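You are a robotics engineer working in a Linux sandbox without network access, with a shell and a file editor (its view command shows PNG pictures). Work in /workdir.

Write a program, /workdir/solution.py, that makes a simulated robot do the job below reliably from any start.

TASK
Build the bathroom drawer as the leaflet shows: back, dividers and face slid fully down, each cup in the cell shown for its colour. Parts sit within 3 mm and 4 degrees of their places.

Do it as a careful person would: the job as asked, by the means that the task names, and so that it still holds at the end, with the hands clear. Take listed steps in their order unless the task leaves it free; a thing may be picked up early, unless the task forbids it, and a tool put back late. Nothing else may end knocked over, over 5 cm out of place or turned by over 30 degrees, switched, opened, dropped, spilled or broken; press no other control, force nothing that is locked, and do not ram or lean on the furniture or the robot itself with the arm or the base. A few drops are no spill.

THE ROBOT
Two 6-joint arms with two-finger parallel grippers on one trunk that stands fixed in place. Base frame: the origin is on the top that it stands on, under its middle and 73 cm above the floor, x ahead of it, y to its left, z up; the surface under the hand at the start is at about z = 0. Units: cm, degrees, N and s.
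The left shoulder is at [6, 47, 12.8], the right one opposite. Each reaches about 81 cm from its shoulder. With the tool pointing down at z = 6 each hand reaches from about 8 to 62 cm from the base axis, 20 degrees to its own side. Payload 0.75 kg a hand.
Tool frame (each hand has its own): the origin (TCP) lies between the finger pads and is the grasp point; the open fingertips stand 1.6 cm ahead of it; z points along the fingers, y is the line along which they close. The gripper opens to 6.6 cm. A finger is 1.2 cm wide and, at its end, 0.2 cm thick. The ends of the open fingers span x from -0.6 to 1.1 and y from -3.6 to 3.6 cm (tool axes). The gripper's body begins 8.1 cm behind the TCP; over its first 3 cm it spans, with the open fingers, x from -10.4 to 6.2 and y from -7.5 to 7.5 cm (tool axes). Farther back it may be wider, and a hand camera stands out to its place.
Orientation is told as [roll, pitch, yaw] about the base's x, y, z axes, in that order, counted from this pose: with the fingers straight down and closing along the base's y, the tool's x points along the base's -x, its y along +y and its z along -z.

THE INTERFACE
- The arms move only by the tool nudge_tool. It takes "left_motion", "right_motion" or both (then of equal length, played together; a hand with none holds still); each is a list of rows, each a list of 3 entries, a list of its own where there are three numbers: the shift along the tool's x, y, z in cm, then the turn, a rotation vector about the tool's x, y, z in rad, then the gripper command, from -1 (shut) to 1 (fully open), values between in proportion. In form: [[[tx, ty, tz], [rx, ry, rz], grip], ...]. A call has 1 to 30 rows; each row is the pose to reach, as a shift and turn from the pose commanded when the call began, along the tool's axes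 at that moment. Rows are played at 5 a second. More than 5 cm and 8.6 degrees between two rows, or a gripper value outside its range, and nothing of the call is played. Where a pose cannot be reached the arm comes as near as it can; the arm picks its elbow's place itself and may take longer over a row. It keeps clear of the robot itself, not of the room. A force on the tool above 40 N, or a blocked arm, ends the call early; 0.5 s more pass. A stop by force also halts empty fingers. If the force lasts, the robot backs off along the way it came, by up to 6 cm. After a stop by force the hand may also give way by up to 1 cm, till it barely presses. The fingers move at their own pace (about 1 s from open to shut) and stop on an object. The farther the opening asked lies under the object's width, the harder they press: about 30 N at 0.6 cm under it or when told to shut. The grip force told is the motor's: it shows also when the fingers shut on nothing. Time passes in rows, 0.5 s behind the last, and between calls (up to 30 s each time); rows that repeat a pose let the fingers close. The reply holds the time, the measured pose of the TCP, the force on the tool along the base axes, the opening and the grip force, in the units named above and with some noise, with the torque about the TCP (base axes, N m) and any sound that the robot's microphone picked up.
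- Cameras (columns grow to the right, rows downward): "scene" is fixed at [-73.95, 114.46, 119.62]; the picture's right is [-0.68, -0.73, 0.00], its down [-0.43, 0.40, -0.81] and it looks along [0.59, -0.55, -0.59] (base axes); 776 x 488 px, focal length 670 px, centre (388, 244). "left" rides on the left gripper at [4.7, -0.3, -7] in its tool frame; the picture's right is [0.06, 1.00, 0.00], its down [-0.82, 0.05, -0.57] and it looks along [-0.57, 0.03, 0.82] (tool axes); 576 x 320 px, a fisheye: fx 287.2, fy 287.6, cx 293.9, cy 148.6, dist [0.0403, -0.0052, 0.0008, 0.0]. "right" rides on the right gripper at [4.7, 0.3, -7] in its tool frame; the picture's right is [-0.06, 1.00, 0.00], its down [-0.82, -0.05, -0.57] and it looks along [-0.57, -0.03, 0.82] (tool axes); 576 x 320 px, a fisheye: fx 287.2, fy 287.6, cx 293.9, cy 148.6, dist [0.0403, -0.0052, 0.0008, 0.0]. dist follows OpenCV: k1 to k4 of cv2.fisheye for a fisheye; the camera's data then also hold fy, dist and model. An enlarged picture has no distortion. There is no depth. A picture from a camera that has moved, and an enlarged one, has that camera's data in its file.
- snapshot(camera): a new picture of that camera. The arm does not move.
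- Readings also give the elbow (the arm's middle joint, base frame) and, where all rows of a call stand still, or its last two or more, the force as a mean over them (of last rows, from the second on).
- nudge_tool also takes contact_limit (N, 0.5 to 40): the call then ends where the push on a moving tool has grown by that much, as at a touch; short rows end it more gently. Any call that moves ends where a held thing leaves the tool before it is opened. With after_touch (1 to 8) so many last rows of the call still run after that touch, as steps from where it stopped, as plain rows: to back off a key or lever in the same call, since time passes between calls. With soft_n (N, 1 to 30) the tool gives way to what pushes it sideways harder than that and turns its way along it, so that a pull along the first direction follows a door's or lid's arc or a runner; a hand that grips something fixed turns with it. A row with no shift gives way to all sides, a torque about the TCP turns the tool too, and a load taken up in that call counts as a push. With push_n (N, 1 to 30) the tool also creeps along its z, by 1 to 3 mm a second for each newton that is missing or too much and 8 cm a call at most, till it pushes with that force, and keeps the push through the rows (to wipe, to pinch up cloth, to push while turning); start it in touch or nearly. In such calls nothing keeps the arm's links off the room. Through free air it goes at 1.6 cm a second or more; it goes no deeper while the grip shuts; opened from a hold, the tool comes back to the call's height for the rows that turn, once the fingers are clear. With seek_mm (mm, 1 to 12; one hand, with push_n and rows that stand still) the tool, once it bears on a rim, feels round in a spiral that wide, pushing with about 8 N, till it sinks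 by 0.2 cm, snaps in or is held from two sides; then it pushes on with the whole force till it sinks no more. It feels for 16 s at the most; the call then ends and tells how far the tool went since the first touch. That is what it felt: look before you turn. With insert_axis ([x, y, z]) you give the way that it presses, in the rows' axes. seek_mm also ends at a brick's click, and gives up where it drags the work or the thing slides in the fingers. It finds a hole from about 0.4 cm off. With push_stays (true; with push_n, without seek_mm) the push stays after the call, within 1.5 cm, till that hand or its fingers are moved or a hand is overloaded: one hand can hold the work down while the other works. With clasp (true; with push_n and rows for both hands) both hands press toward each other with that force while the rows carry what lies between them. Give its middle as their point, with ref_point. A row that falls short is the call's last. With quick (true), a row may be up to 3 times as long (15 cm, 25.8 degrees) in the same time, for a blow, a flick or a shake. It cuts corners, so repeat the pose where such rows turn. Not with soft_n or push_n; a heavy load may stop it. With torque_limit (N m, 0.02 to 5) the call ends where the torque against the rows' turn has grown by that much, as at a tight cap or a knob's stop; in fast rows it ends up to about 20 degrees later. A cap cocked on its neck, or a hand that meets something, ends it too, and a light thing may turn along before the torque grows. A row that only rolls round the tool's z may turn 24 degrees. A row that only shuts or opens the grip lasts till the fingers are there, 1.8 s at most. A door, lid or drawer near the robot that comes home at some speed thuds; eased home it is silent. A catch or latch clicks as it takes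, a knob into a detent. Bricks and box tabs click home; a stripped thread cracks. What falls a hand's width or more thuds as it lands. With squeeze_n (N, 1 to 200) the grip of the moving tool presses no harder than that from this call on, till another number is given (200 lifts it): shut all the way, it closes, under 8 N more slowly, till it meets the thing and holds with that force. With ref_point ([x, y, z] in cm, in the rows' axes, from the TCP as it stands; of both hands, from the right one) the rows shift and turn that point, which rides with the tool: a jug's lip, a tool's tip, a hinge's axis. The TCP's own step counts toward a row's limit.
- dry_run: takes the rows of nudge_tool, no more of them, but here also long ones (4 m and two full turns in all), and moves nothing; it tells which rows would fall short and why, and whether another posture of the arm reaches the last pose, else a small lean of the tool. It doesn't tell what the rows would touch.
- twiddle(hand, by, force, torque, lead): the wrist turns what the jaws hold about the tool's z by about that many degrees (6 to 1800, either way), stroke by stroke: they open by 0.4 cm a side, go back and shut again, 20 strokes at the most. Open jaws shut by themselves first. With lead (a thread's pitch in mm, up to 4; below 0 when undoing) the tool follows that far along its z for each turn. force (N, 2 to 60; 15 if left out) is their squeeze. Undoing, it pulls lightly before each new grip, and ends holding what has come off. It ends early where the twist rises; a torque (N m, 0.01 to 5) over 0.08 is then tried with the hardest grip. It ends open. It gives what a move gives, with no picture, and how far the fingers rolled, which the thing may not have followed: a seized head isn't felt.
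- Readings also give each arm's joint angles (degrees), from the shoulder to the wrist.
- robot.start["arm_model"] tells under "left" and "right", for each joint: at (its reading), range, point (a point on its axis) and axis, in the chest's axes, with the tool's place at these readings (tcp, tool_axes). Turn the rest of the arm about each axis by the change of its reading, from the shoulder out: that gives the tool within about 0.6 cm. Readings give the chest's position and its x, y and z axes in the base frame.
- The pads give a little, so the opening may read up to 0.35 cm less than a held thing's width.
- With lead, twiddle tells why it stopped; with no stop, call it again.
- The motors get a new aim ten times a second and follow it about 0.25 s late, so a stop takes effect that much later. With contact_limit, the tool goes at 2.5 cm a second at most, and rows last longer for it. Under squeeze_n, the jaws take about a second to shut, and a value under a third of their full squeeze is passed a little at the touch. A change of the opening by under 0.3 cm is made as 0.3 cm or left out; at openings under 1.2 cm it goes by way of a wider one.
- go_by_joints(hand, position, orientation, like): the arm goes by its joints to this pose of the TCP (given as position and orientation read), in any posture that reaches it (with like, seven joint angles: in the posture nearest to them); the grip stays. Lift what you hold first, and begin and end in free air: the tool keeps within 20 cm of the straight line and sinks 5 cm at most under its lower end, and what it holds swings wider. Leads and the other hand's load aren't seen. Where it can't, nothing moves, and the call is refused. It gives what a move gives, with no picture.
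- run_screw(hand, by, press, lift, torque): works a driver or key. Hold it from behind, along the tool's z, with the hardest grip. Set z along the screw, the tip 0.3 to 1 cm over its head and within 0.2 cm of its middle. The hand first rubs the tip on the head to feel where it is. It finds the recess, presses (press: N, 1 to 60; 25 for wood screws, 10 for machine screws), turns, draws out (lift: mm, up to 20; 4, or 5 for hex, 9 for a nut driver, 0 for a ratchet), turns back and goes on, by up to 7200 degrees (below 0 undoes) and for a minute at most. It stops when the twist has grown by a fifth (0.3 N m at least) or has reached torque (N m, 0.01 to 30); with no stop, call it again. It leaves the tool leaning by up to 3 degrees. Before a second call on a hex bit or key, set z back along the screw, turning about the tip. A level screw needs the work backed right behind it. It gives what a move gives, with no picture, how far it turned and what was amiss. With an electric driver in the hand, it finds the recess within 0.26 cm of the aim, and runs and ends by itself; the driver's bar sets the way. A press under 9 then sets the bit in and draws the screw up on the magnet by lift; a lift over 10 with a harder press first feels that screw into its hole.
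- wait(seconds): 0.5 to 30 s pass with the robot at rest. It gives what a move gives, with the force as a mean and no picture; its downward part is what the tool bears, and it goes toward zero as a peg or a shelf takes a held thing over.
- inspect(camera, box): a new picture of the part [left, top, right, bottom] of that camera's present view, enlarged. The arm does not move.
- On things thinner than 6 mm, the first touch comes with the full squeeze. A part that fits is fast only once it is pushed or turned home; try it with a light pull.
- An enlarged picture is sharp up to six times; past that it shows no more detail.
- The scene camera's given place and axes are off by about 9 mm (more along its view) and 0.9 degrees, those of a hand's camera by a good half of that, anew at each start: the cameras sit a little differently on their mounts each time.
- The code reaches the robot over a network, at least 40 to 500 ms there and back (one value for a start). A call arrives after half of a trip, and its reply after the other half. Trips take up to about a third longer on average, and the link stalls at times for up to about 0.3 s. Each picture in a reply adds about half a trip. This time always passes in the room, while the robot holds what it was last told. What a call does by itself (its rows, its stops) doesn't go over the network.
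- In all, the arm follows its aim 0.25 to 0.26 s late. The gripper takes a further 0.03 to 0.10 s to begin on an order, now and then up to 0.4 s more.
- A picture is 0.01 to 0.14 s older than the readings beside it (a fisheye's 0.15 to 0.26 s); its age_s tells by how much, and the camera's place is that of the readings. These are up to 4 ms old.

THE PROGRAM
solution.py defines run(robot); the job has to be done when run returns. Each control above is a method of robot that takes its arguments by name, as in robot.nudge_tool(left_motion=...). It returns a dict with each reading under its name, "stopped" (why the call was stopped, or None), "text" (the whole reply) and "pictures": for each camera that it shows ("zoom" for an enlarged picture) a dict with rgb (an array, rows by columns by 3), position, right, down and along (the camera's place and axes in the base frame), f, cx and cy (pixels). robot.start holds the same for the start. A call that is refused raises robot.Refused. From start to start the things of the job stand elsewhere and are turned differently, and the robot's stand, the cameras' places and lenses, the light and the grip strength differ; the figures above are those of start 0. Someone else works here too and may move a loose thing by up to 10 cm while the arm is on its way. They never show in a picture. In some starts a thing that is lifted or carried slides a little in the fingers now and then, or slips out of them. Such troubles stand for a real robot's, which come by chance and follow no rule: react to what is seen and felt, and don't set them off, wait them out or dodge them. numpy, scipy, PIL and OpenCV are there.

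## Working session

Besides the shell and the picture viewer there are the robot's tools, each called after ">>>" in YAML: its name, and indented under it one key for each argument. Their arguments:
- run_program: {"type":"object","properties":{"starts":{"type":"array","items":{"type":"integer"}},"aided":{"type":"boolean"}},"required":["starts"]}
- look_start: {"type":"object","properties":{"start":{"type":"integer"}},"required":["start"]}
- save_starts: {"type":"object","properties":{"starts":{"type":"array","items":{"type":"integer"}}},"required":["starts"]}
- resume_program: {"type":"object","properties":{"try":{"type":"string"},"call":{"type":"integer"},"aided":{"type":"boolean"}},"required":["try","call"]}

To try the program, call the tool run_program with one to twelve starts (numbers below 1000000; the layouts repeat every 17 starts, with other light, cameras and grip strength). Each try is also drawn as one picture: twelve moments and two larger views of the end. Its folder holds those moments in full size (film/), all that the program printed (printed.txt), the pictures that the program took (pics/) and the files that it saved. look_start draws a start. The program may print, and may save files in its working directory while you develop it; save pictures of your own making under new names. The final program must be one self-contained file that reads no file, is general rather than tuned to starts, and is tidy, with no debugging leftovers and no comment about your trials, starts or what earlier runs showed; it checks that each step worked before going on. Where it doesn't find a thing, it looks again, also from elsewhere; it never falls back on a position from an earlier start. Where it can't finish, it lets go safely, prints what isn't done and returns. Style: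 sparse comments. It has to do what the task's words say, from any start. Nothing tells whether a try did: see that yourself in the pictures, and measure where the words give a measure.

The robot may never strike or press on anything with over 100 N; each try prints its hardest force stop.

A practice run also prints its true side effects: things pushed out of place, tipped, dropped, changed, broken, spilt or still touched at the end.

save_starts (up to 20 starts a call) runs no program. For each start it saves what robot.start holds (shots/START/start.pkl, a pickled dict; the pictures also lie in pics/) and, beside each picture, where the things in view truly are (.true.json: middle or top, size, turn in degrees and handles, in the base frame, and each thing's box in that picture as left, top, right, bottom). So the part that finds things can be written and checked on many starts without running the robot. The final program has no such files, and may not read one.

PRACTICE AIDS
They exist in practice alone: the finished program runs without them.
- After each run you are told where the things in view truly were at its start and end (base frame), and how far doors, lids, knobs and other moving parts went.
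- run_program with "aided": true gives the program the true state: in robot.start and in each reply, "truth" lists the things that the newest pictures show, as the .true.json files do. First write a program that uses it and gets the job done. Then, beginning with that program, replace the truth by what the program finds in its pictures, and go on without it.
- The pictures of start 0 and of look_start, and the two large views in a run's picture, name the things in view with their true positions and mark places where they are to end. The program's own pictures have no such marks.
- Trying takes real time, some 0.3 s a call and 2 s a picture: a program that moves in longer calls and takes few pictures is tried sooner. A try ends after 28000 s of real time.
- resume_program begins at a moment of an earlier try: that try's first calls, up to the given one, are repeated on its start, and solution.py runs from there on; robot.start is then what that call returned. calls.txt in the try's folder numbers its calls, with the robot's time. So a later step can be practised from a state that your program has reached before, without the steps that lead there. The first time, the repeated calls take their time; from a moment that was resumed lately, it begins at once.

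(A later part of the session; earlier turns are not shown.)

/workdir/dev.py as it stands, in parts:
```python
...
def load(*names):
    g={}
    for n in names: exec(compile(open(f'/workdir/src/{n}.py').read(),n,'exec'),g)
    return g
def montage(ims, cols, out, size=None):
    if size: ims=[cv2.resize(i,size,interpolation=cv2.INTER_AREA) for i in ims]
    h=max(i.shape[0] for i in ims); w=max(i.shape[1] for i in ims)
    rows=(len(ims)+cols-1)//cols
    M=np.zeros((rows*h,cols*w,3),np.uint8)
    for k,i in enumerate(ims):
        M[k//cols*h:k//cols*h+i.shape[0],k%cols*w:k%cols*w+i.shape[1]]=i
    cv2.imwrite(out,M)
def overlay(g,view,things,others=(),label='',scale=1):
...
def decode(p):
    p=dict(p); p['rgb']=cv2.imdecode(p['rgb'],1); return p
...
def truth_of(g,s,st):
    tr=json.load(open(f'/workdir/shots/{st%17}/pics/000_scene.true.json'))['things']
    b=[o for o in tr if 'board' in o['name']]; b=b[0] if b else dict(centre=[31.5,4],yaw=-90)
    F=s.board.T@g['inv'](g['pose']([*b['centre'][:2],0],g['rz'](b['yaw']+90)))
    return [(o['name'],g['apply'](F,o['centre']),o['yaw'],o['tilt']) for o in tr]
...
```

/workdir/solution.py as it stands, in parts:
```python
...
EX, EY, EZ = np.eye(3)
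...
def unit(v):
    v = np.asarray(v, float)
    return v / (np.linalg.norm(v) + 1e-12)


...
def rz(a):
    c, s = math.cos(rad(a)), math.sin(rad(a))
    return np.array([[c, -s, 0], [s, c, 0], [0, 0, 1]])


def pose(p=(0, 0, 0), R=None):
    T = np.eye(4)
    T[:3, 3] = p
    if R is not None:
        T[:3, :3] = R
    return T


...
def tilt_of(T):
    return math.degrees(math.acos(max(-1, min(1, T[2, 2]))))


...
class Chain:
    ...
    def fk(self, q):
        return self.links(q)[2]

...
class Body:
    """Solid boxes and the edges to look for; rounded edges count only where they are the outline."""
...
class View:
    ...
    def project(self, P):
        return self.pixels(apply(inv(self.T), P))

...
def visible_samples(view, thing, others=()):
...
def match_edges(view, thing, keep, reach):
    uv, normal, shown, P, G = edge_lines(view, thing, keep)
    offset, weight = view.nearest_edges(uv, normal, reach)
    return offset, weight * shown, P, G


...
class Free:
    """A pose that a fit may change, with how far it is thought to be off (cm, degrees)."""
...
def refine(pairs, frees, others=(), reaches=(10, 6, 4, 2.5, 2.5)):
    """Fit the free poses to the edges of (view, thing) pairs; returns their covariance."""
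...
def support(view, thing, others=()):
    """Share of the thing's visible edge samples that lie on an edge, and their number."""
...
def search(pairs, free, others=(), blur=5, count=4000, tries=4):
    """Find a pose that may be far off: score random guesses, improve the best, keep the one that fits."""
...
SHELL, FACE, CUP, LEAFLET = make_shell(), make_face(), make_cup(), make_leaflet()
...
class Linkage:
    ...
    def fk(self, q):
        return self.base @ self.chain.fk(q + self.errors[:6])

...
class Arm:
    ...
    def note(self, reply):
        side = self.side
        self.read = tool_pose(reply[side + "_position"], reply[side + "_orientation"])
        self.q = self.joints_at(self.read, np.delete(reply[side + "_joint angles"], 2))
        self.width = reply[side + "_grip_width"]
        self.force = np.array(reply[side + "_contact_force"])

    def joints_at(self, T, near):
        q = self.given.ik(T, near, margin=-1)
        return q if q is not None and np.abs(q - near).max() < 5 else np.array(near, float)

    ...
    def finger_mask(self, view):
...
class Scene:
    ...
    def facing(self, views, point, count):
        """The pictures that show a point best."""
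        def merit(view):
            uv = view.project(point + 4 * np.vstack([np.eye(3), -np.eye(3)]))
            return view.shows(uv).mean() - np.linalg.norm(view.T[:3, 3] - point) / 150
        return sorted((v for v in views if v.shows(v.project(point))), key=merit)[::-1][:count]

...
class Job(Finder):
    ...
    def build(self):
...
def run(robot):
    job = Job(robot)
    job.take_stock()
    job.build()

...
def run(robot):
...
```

```bash
cd /workdir && grep TRIAL runs/013_start9/printed.txt | cut -c7-170
```

```text
plain (0, 0, 0) before [0.4 -0.2 28.9mm -0.1 -0.1 0.1d] after [0.1 1.1 12.8mm -0.1 -0.1 0.2d] turned 0.6 [ 1.  -2.3  0.9] None
plain (0, 0.15, 0) before [0.1 0.7 28.9mm -0.1 0.3 -0.1d] after [-0.1 3.4 22.2mm 1.2 0.9 -0.8d] turned 1.5 [-2.1  4.  16.7] None
plain (0, -0.15, 0) before [-0.1 -1.3 29.5mm 0.2 -0.1 -0.1d] after [0.5 -0.9 12.1mm 0.0 0.2 0.3d] turned 0.3 [ 0.7 -0.9  0.8] None
plain (0, 0, 1.5) before [0.2 -0.1 27.4mm -0.2 -0.2 1.5d] after [0.6 -0.8 10.8mm -0.1 -0.6 1.9d] turned 1.0 [0.3 0.  1. ] None
shiver1.1 (0, 0, 0) before [-0.2 -0.6 29.0mm -0.1 0.0 0.1d] after [0.6 -0.1 13.6mm 0.1 0.4 0.0d] turned 0.4 [ 0.   2.1 -0.8] None
shiver1.1 (0, 0.15, 0) before [0.4 0.6 30.1mm -0.0 -0.1 -0.1d] after [-0.4 2.6 14.1mm -0.8 0.9 -0.1d] turned 1.1 [-2.4  4.  -1.4] None
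shiver1.1 (0, -0.15, 0) before [0.1 -2.1 28.2mm -0.2 0.0 0.0d] after [0.1 1.2 12.5mm 0.7 0.1 -0.3d] turned 0.5 [ 0.7 -2.2  0.2] None
shiver1.1 (0, 0, 1.5) before [-0.1 0.7 29.3mm 0.0 0.0 1.4d] after [0.6 1.0 13.5mm 0.5 -0.3 1.7d] turned 0.3 [ 0.4 -0.2  0.5] None
shiver1.5 (0, 0, 0) before [0.4 0.4 29.5mm 0.3 0.0 -0.0d] after [-0.1 2.4 12.4mm -0.6 -0.0 -0.1d] turned 0.4 [-0.3 -1.  -0.7] None
shiver1.5 (0, 0.15, 0) before [-0.3 1.9 29.0mm 0.1 0.0 0.0d] after [0.6 3.2 12.5mm -0.6 -1.4 1.2d] turned 1.8 [ 0.1 -0.6 -1.6] None
shiver1.5 (0, -0.15, 0) before [0.2 -1.0 30.4mm 0.1 -0.1 0.1d] after [-0.2 3.4 13.6mm -0.0 0.9 -0.3d] turned 1.3 [ 0.5 -3.   0. ] None
shiver1.5 (0, 0, 1.5) before [0.3 -2.0 27.1mm -0.4 0.1 1.5d] after [1.1 2.6 13.0mm -0.0 -2.9 1.0d] turned 2.9 [ 1.1 -4.2 -1.6] None
soft (0, 0, 0) before [1.7 -1.4 28.7mm -0.2 0.0 -0.4d] after [1.3 -0.2 26.3mm -0.1 -1.2 -0.5d] turned 0.7 [-2.3  0.6  8. ] None
soft (0, 0.15, 0) before [0.7 1.7 28.9mm 0.0 -0.1 -0.2d] after [2.0 1.9 25.5mm -0.2 -1.8 0.2d] turned 0.3 [-1.8  0.6  7.6] None
soft (0, -0.15, 0) before [0.4 -2.1 29.4mm 0.0 0.0 0.1d] after [1.1 -1.3 25.7mm 0.2 -0.7 -0.3d] turned 0.3 [-2.9  1.6  7.6] None
soft (0, 0, 1.5) before [-0.6 -0.4 28.2mm -0.1 0.1 1.4d] after [1.2 1.1 25.2mm 0.1 -0.4 2.3d] turned 0.3 [-3.3  1.7  5.7] None
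```

```bash
cd /workdir && python - <<'E'
from dev import *
ims=[cv2.imread(f'runs/009_start9/d/{k:03d}.jpg')[:,:576] for k in (3,4,52)]+[cv2.imread(f'runs/009_start11/d/{k:03d}.jpg')[:,:576] for k in (3,4,5)]
montage(ims,3,'view/m.png')
E
```

```text
(no output)
```

View /workdir/view/m.png

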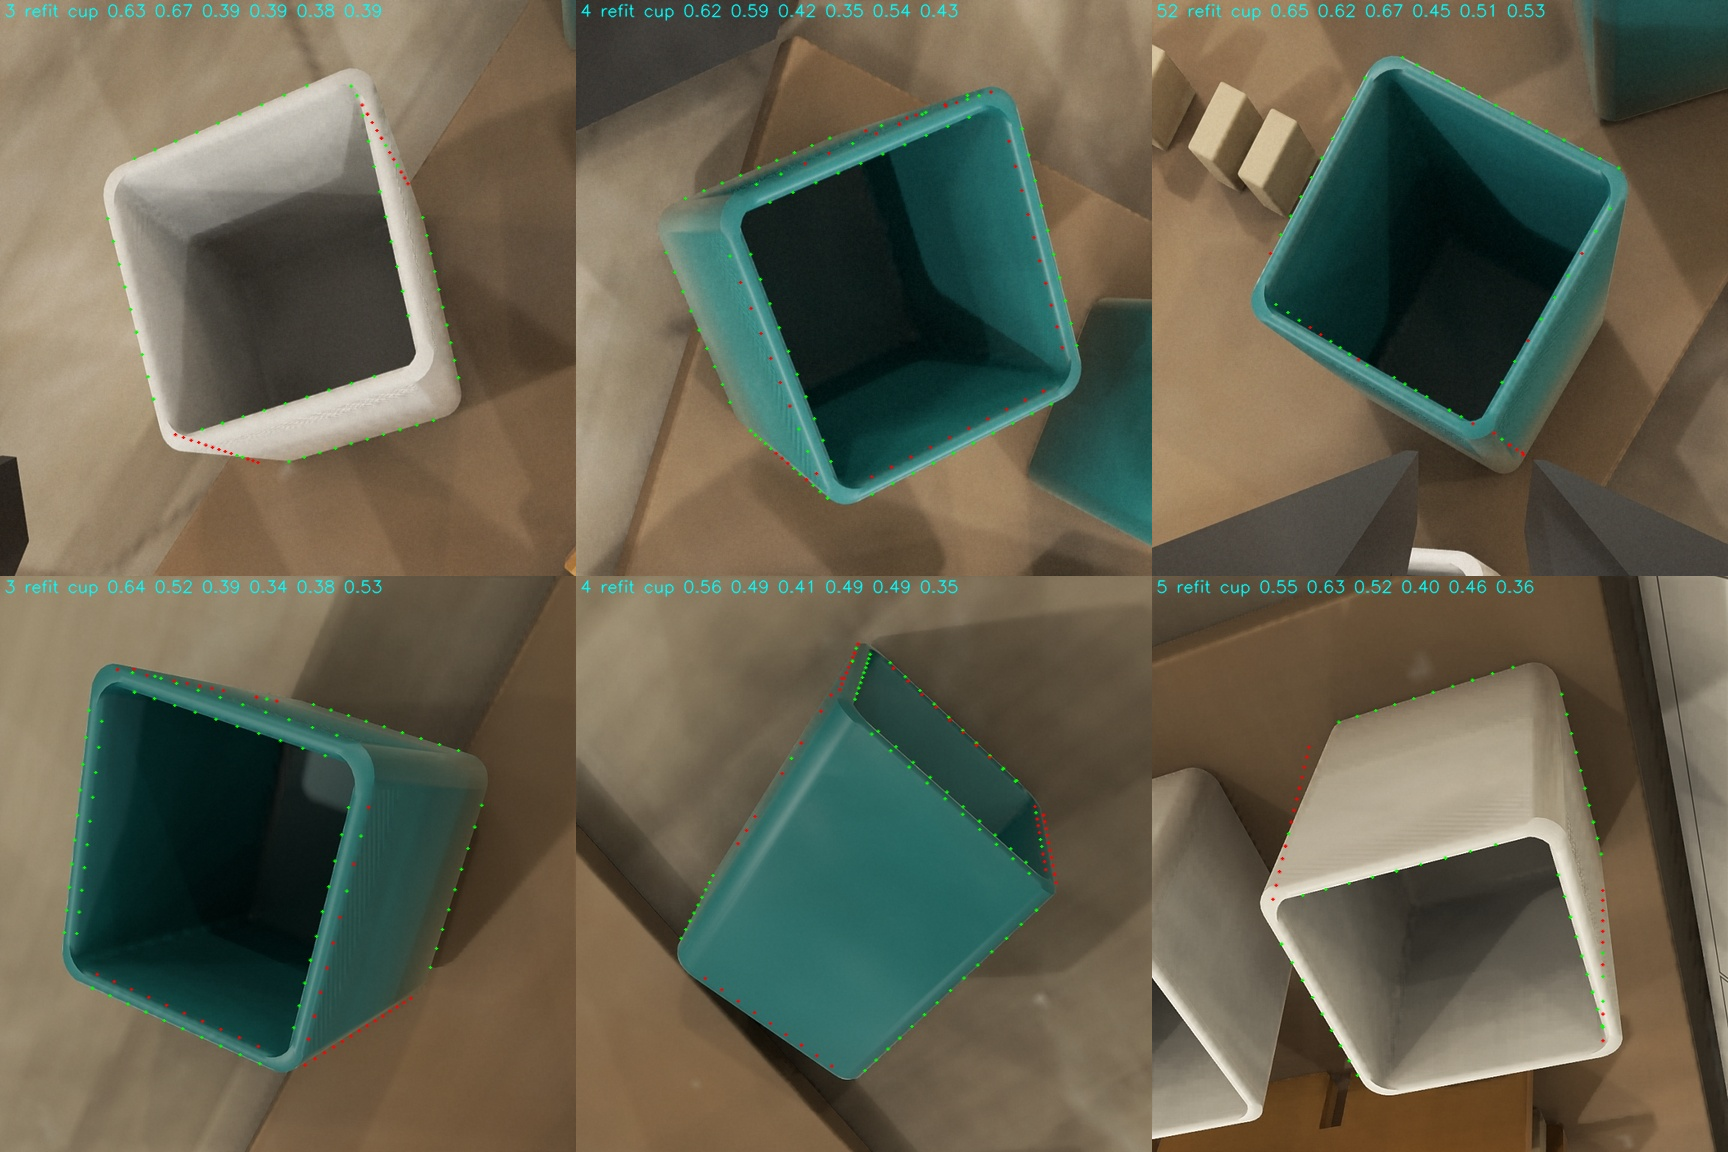

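```bash
cd /workdir && cat >> dev.py <<'E'
def harness():
    import subprocess; subprocess.run([sys.executable,'/workdir/build.py','harness','--to','/tmp/sol_dev.py'])
    g={'__name__':'sol'}; exec(compile(open('/tmp/sol_dev.py').read(),'/tmp/sol_dev.py','exec'),g); return g
def restore_job(g,run,n):
    class R: pass
    g['REC']=R()
    return g['_U'](open(f'/workdir/runs/{run}/ck{n}.pkl','rb')).load()[1]
def views_in(g,job,run,first=0):
    """call number -> View with the pose that the job's calibration gives"""
    start,log,X=pickle.load(open(f'/workdir/runs/{run}/rec.pkl','rb')); out={}; last=start
    for n,(name,kw,r) in enumerate(log):
        if name=='inspect':
            for a in job.arms: a.note(last)
            arm=getattr(job,kw['camera']); v=g['View'](decode(r['pictures']['zoom']))
            v.arm,v.q=arm,arm.joints_at(v.read@g['inv'](arm.linkage.given_mount),arm.q); v.T=arm.linkage.fk(v.q)@arm.linkage.mount
            v.blocked,v.others=arm.finger_mask(v),g['arm_things'](arm.other); out[n+1+first]=v
        elif isinstance(r,dict) and 'clock' in r: last=r
    return out
E
cat > build.py <<'E'
import sys,glob
parts=sorted(glob.glob('/workdir/src/*.py'))
args=sys.argv[1:]; out='/workdir/solution.py'
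if '--to' in args: out=args[-1]; args=args[:-2]
text=''.join(open(p).read() for p in parts+[f'/workdir/exp/{a}.py' for a in args])
if not args: text=''.join(l for l in text.splitlines(True) if not l.rstrip().endswith('#D'))
open(out,'w').write(text)
E
cat > exp/c1.py <<'E'
import sys; sys.path[:0]=['/workdir']
from dev import *
g=harness(); globals().update({k:v for k,v in g.items() if not k.startswith('__')})
def cup(top=2.6,bottom=2.42,wall=.3,corner=.55,foot=.25,H=6.2):
    lean=(top-bottom)/H; outline=[]; boxes=[((-2.2,-2.2,.1),(2.2,2.2,.4))]
    def rounded(a,b,r,n0,n1,facets):
        ns=[unit(np.array(n0)*np.cos(t)+np.array(n1)*np.sin(t)) for t in np.linspace(0,np.pi/2,2*facets+1)]
        return [np.array([a+r*ns[k+1],b+r*ns[k+1],ns[k],ns[k+2]]) for k in range(0,2*facets,2)]
    A=np.array; r=wall/2; out=(1,0,-lean)
    one=rounded(A((top-r,.55-top,H-r)),A((top-r,top-.55,H-r)),r,out,EZ,2)+rounded(A((top-r,.55-top,H-r)),A((top-r,top-.55,H-r)),r,(-1,0,lean),EZ,2)
    one+=rounded(A((bottom-foot,.6-bottom,foot)),A((bottom-foot,bottom-.6,foot)),foot,out,-EZ,2)
    one+=rounded(A((bottom-corner+.4*lean,)*2+(.4,)),A((top-corner-.3*lean,)*2+(H-.3,)),corner,out,(0,1,-lean),3)
    for k in range(4):
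        turn=rz(90*k).T; outline+=[o@turn for o in one]
        for z0,z1,o in((.2,2,2.3),(2,4,2.38),(4,6.1,2.46)): boxes.append(np.array(((o-.1,.15-o,z0),(o,o-.15,z1)))@turn)
    return Body(boxes,[],.4,outline,[((-2.58,-2.58,0),(2.58,2.58,6.2))])
data=[]
for run,n,ks in(('009_start9',70,None),('009_start11',65,None)):
    job=restore_job(g,run,n); V=views_in(g,job,run)
    cups=[t for t in job.things if t.body is CUP]
    tr=truth_of(g,job,int(run.split('start')[1]))
    for c in cups:
        vs=[v for k,v in V.items() if k>52 and v.f>800 and np.abs(v.project(c.middle)-288).max()<90]
        vs+=job.facing([v for k,v in V.items() if k<50],c.middle,2)
        t=min([t for t in tr if 'cup' in t[0]],key=lambda t:np.linalg.norm(t[1]-c.middle))
        if t[3]==0: c.T=pose([t[1][0],t[1][1],1.2],rz(t[2]))
        data.append((vs[:-2],c,[o for o in job.things if o is not c],t))
B=cup()
for vs,c,o,t in data:
    c.body=B; search([(v,c) for v in vs],Free(c,c.middle,.2,2),o,8,2000); refine([(v,c) for v in vs],[Free(c,c.middle,.2,2)],o,(10,8,6,4))
def resid(p):
    B=cup(2.6,*p); tot=0
    for vs,c,o,t in data:
        c.body=B; refine([(v,c) for v in vs],[Free(c,c.middle,.3,3)],o,(6,4))
        for v in vs:
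            keep=visible_samples(v,c,o); off,w,_,_=match_edges(v,c,keep,5); tot+=np.mean(np.sqrt(w)*np.exp(-(off/2)**2))
    return tot/sum(len(d[0]) for d in data)
p=np.array([2.42,.3,.55,.25,6.2]); best=resid(p)
for it in range(5):
    for j,s in enumerate([.03,.03,.08,.08,.04]):
        for sg in(1,-1):
            q=p.copy(); q[j]+=sg*s/(1+it//3); r=resid(q)
            if r>best: p,best=q,r; break
    print(p,best)
resid(p); ims=[]
for vs,c,o,t in data:
    print(c.middle,t[1],round(tilt_of(c.T)),t[3],[round(support(v,c,o)[0],2) for v in vs],[support(v,c,o)[1] for v in vs]); ims.append(overlay(g,vs[0],[c],o))
montage(ims,4,'view/m.png',(400,400))
E
python exp/c1.py
```

```text
[2.42 0.33 0.55 0.33 6.2 ] 0.9128817168081163
[2.42 0.33 0.55 0.33 6.2 ] 0.9128817168081163
[2.42 0.33 0.55 0.33 6.2 ] 0.9128817168081163
[2.42 0.33 0.55 0.33 6.2 ] 0.9128817168081163
[2.42 0.33 0.55 0.33 6.2 ] 0.9128817168081163
[17.623 27.827  4.573] [17.55  27.781  4.3  ] 0 0 [0.91] [86]
[18.297 38.613  4.567] [18.448 38.573  4.3  ] 2 0 [0.69] [86]
[35.715 41.014  4.56 ] [35.669 40.816  4.3  ] 0 0 [0.93] [86]
[28.053 38.614  4.598] [27.948 38.486  4.3  ] 0 0 [0.88] [86]
[34.698 39.058  4.56 ] [34.796 39.107  4.3  ] 0 0 [0.9] [86]
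[14.073 11.233  4.316] [14.105 11.076  3.8  ] 22 24 [0.64] [86]
[25.655 48.913  2.768] [25.687 48.907  2.5  ] 88 88 [0.9] [86]
[42.436 39.345  4.576] [42.395 39.191  4.3  ] 0 0 [0.93] [86]
```

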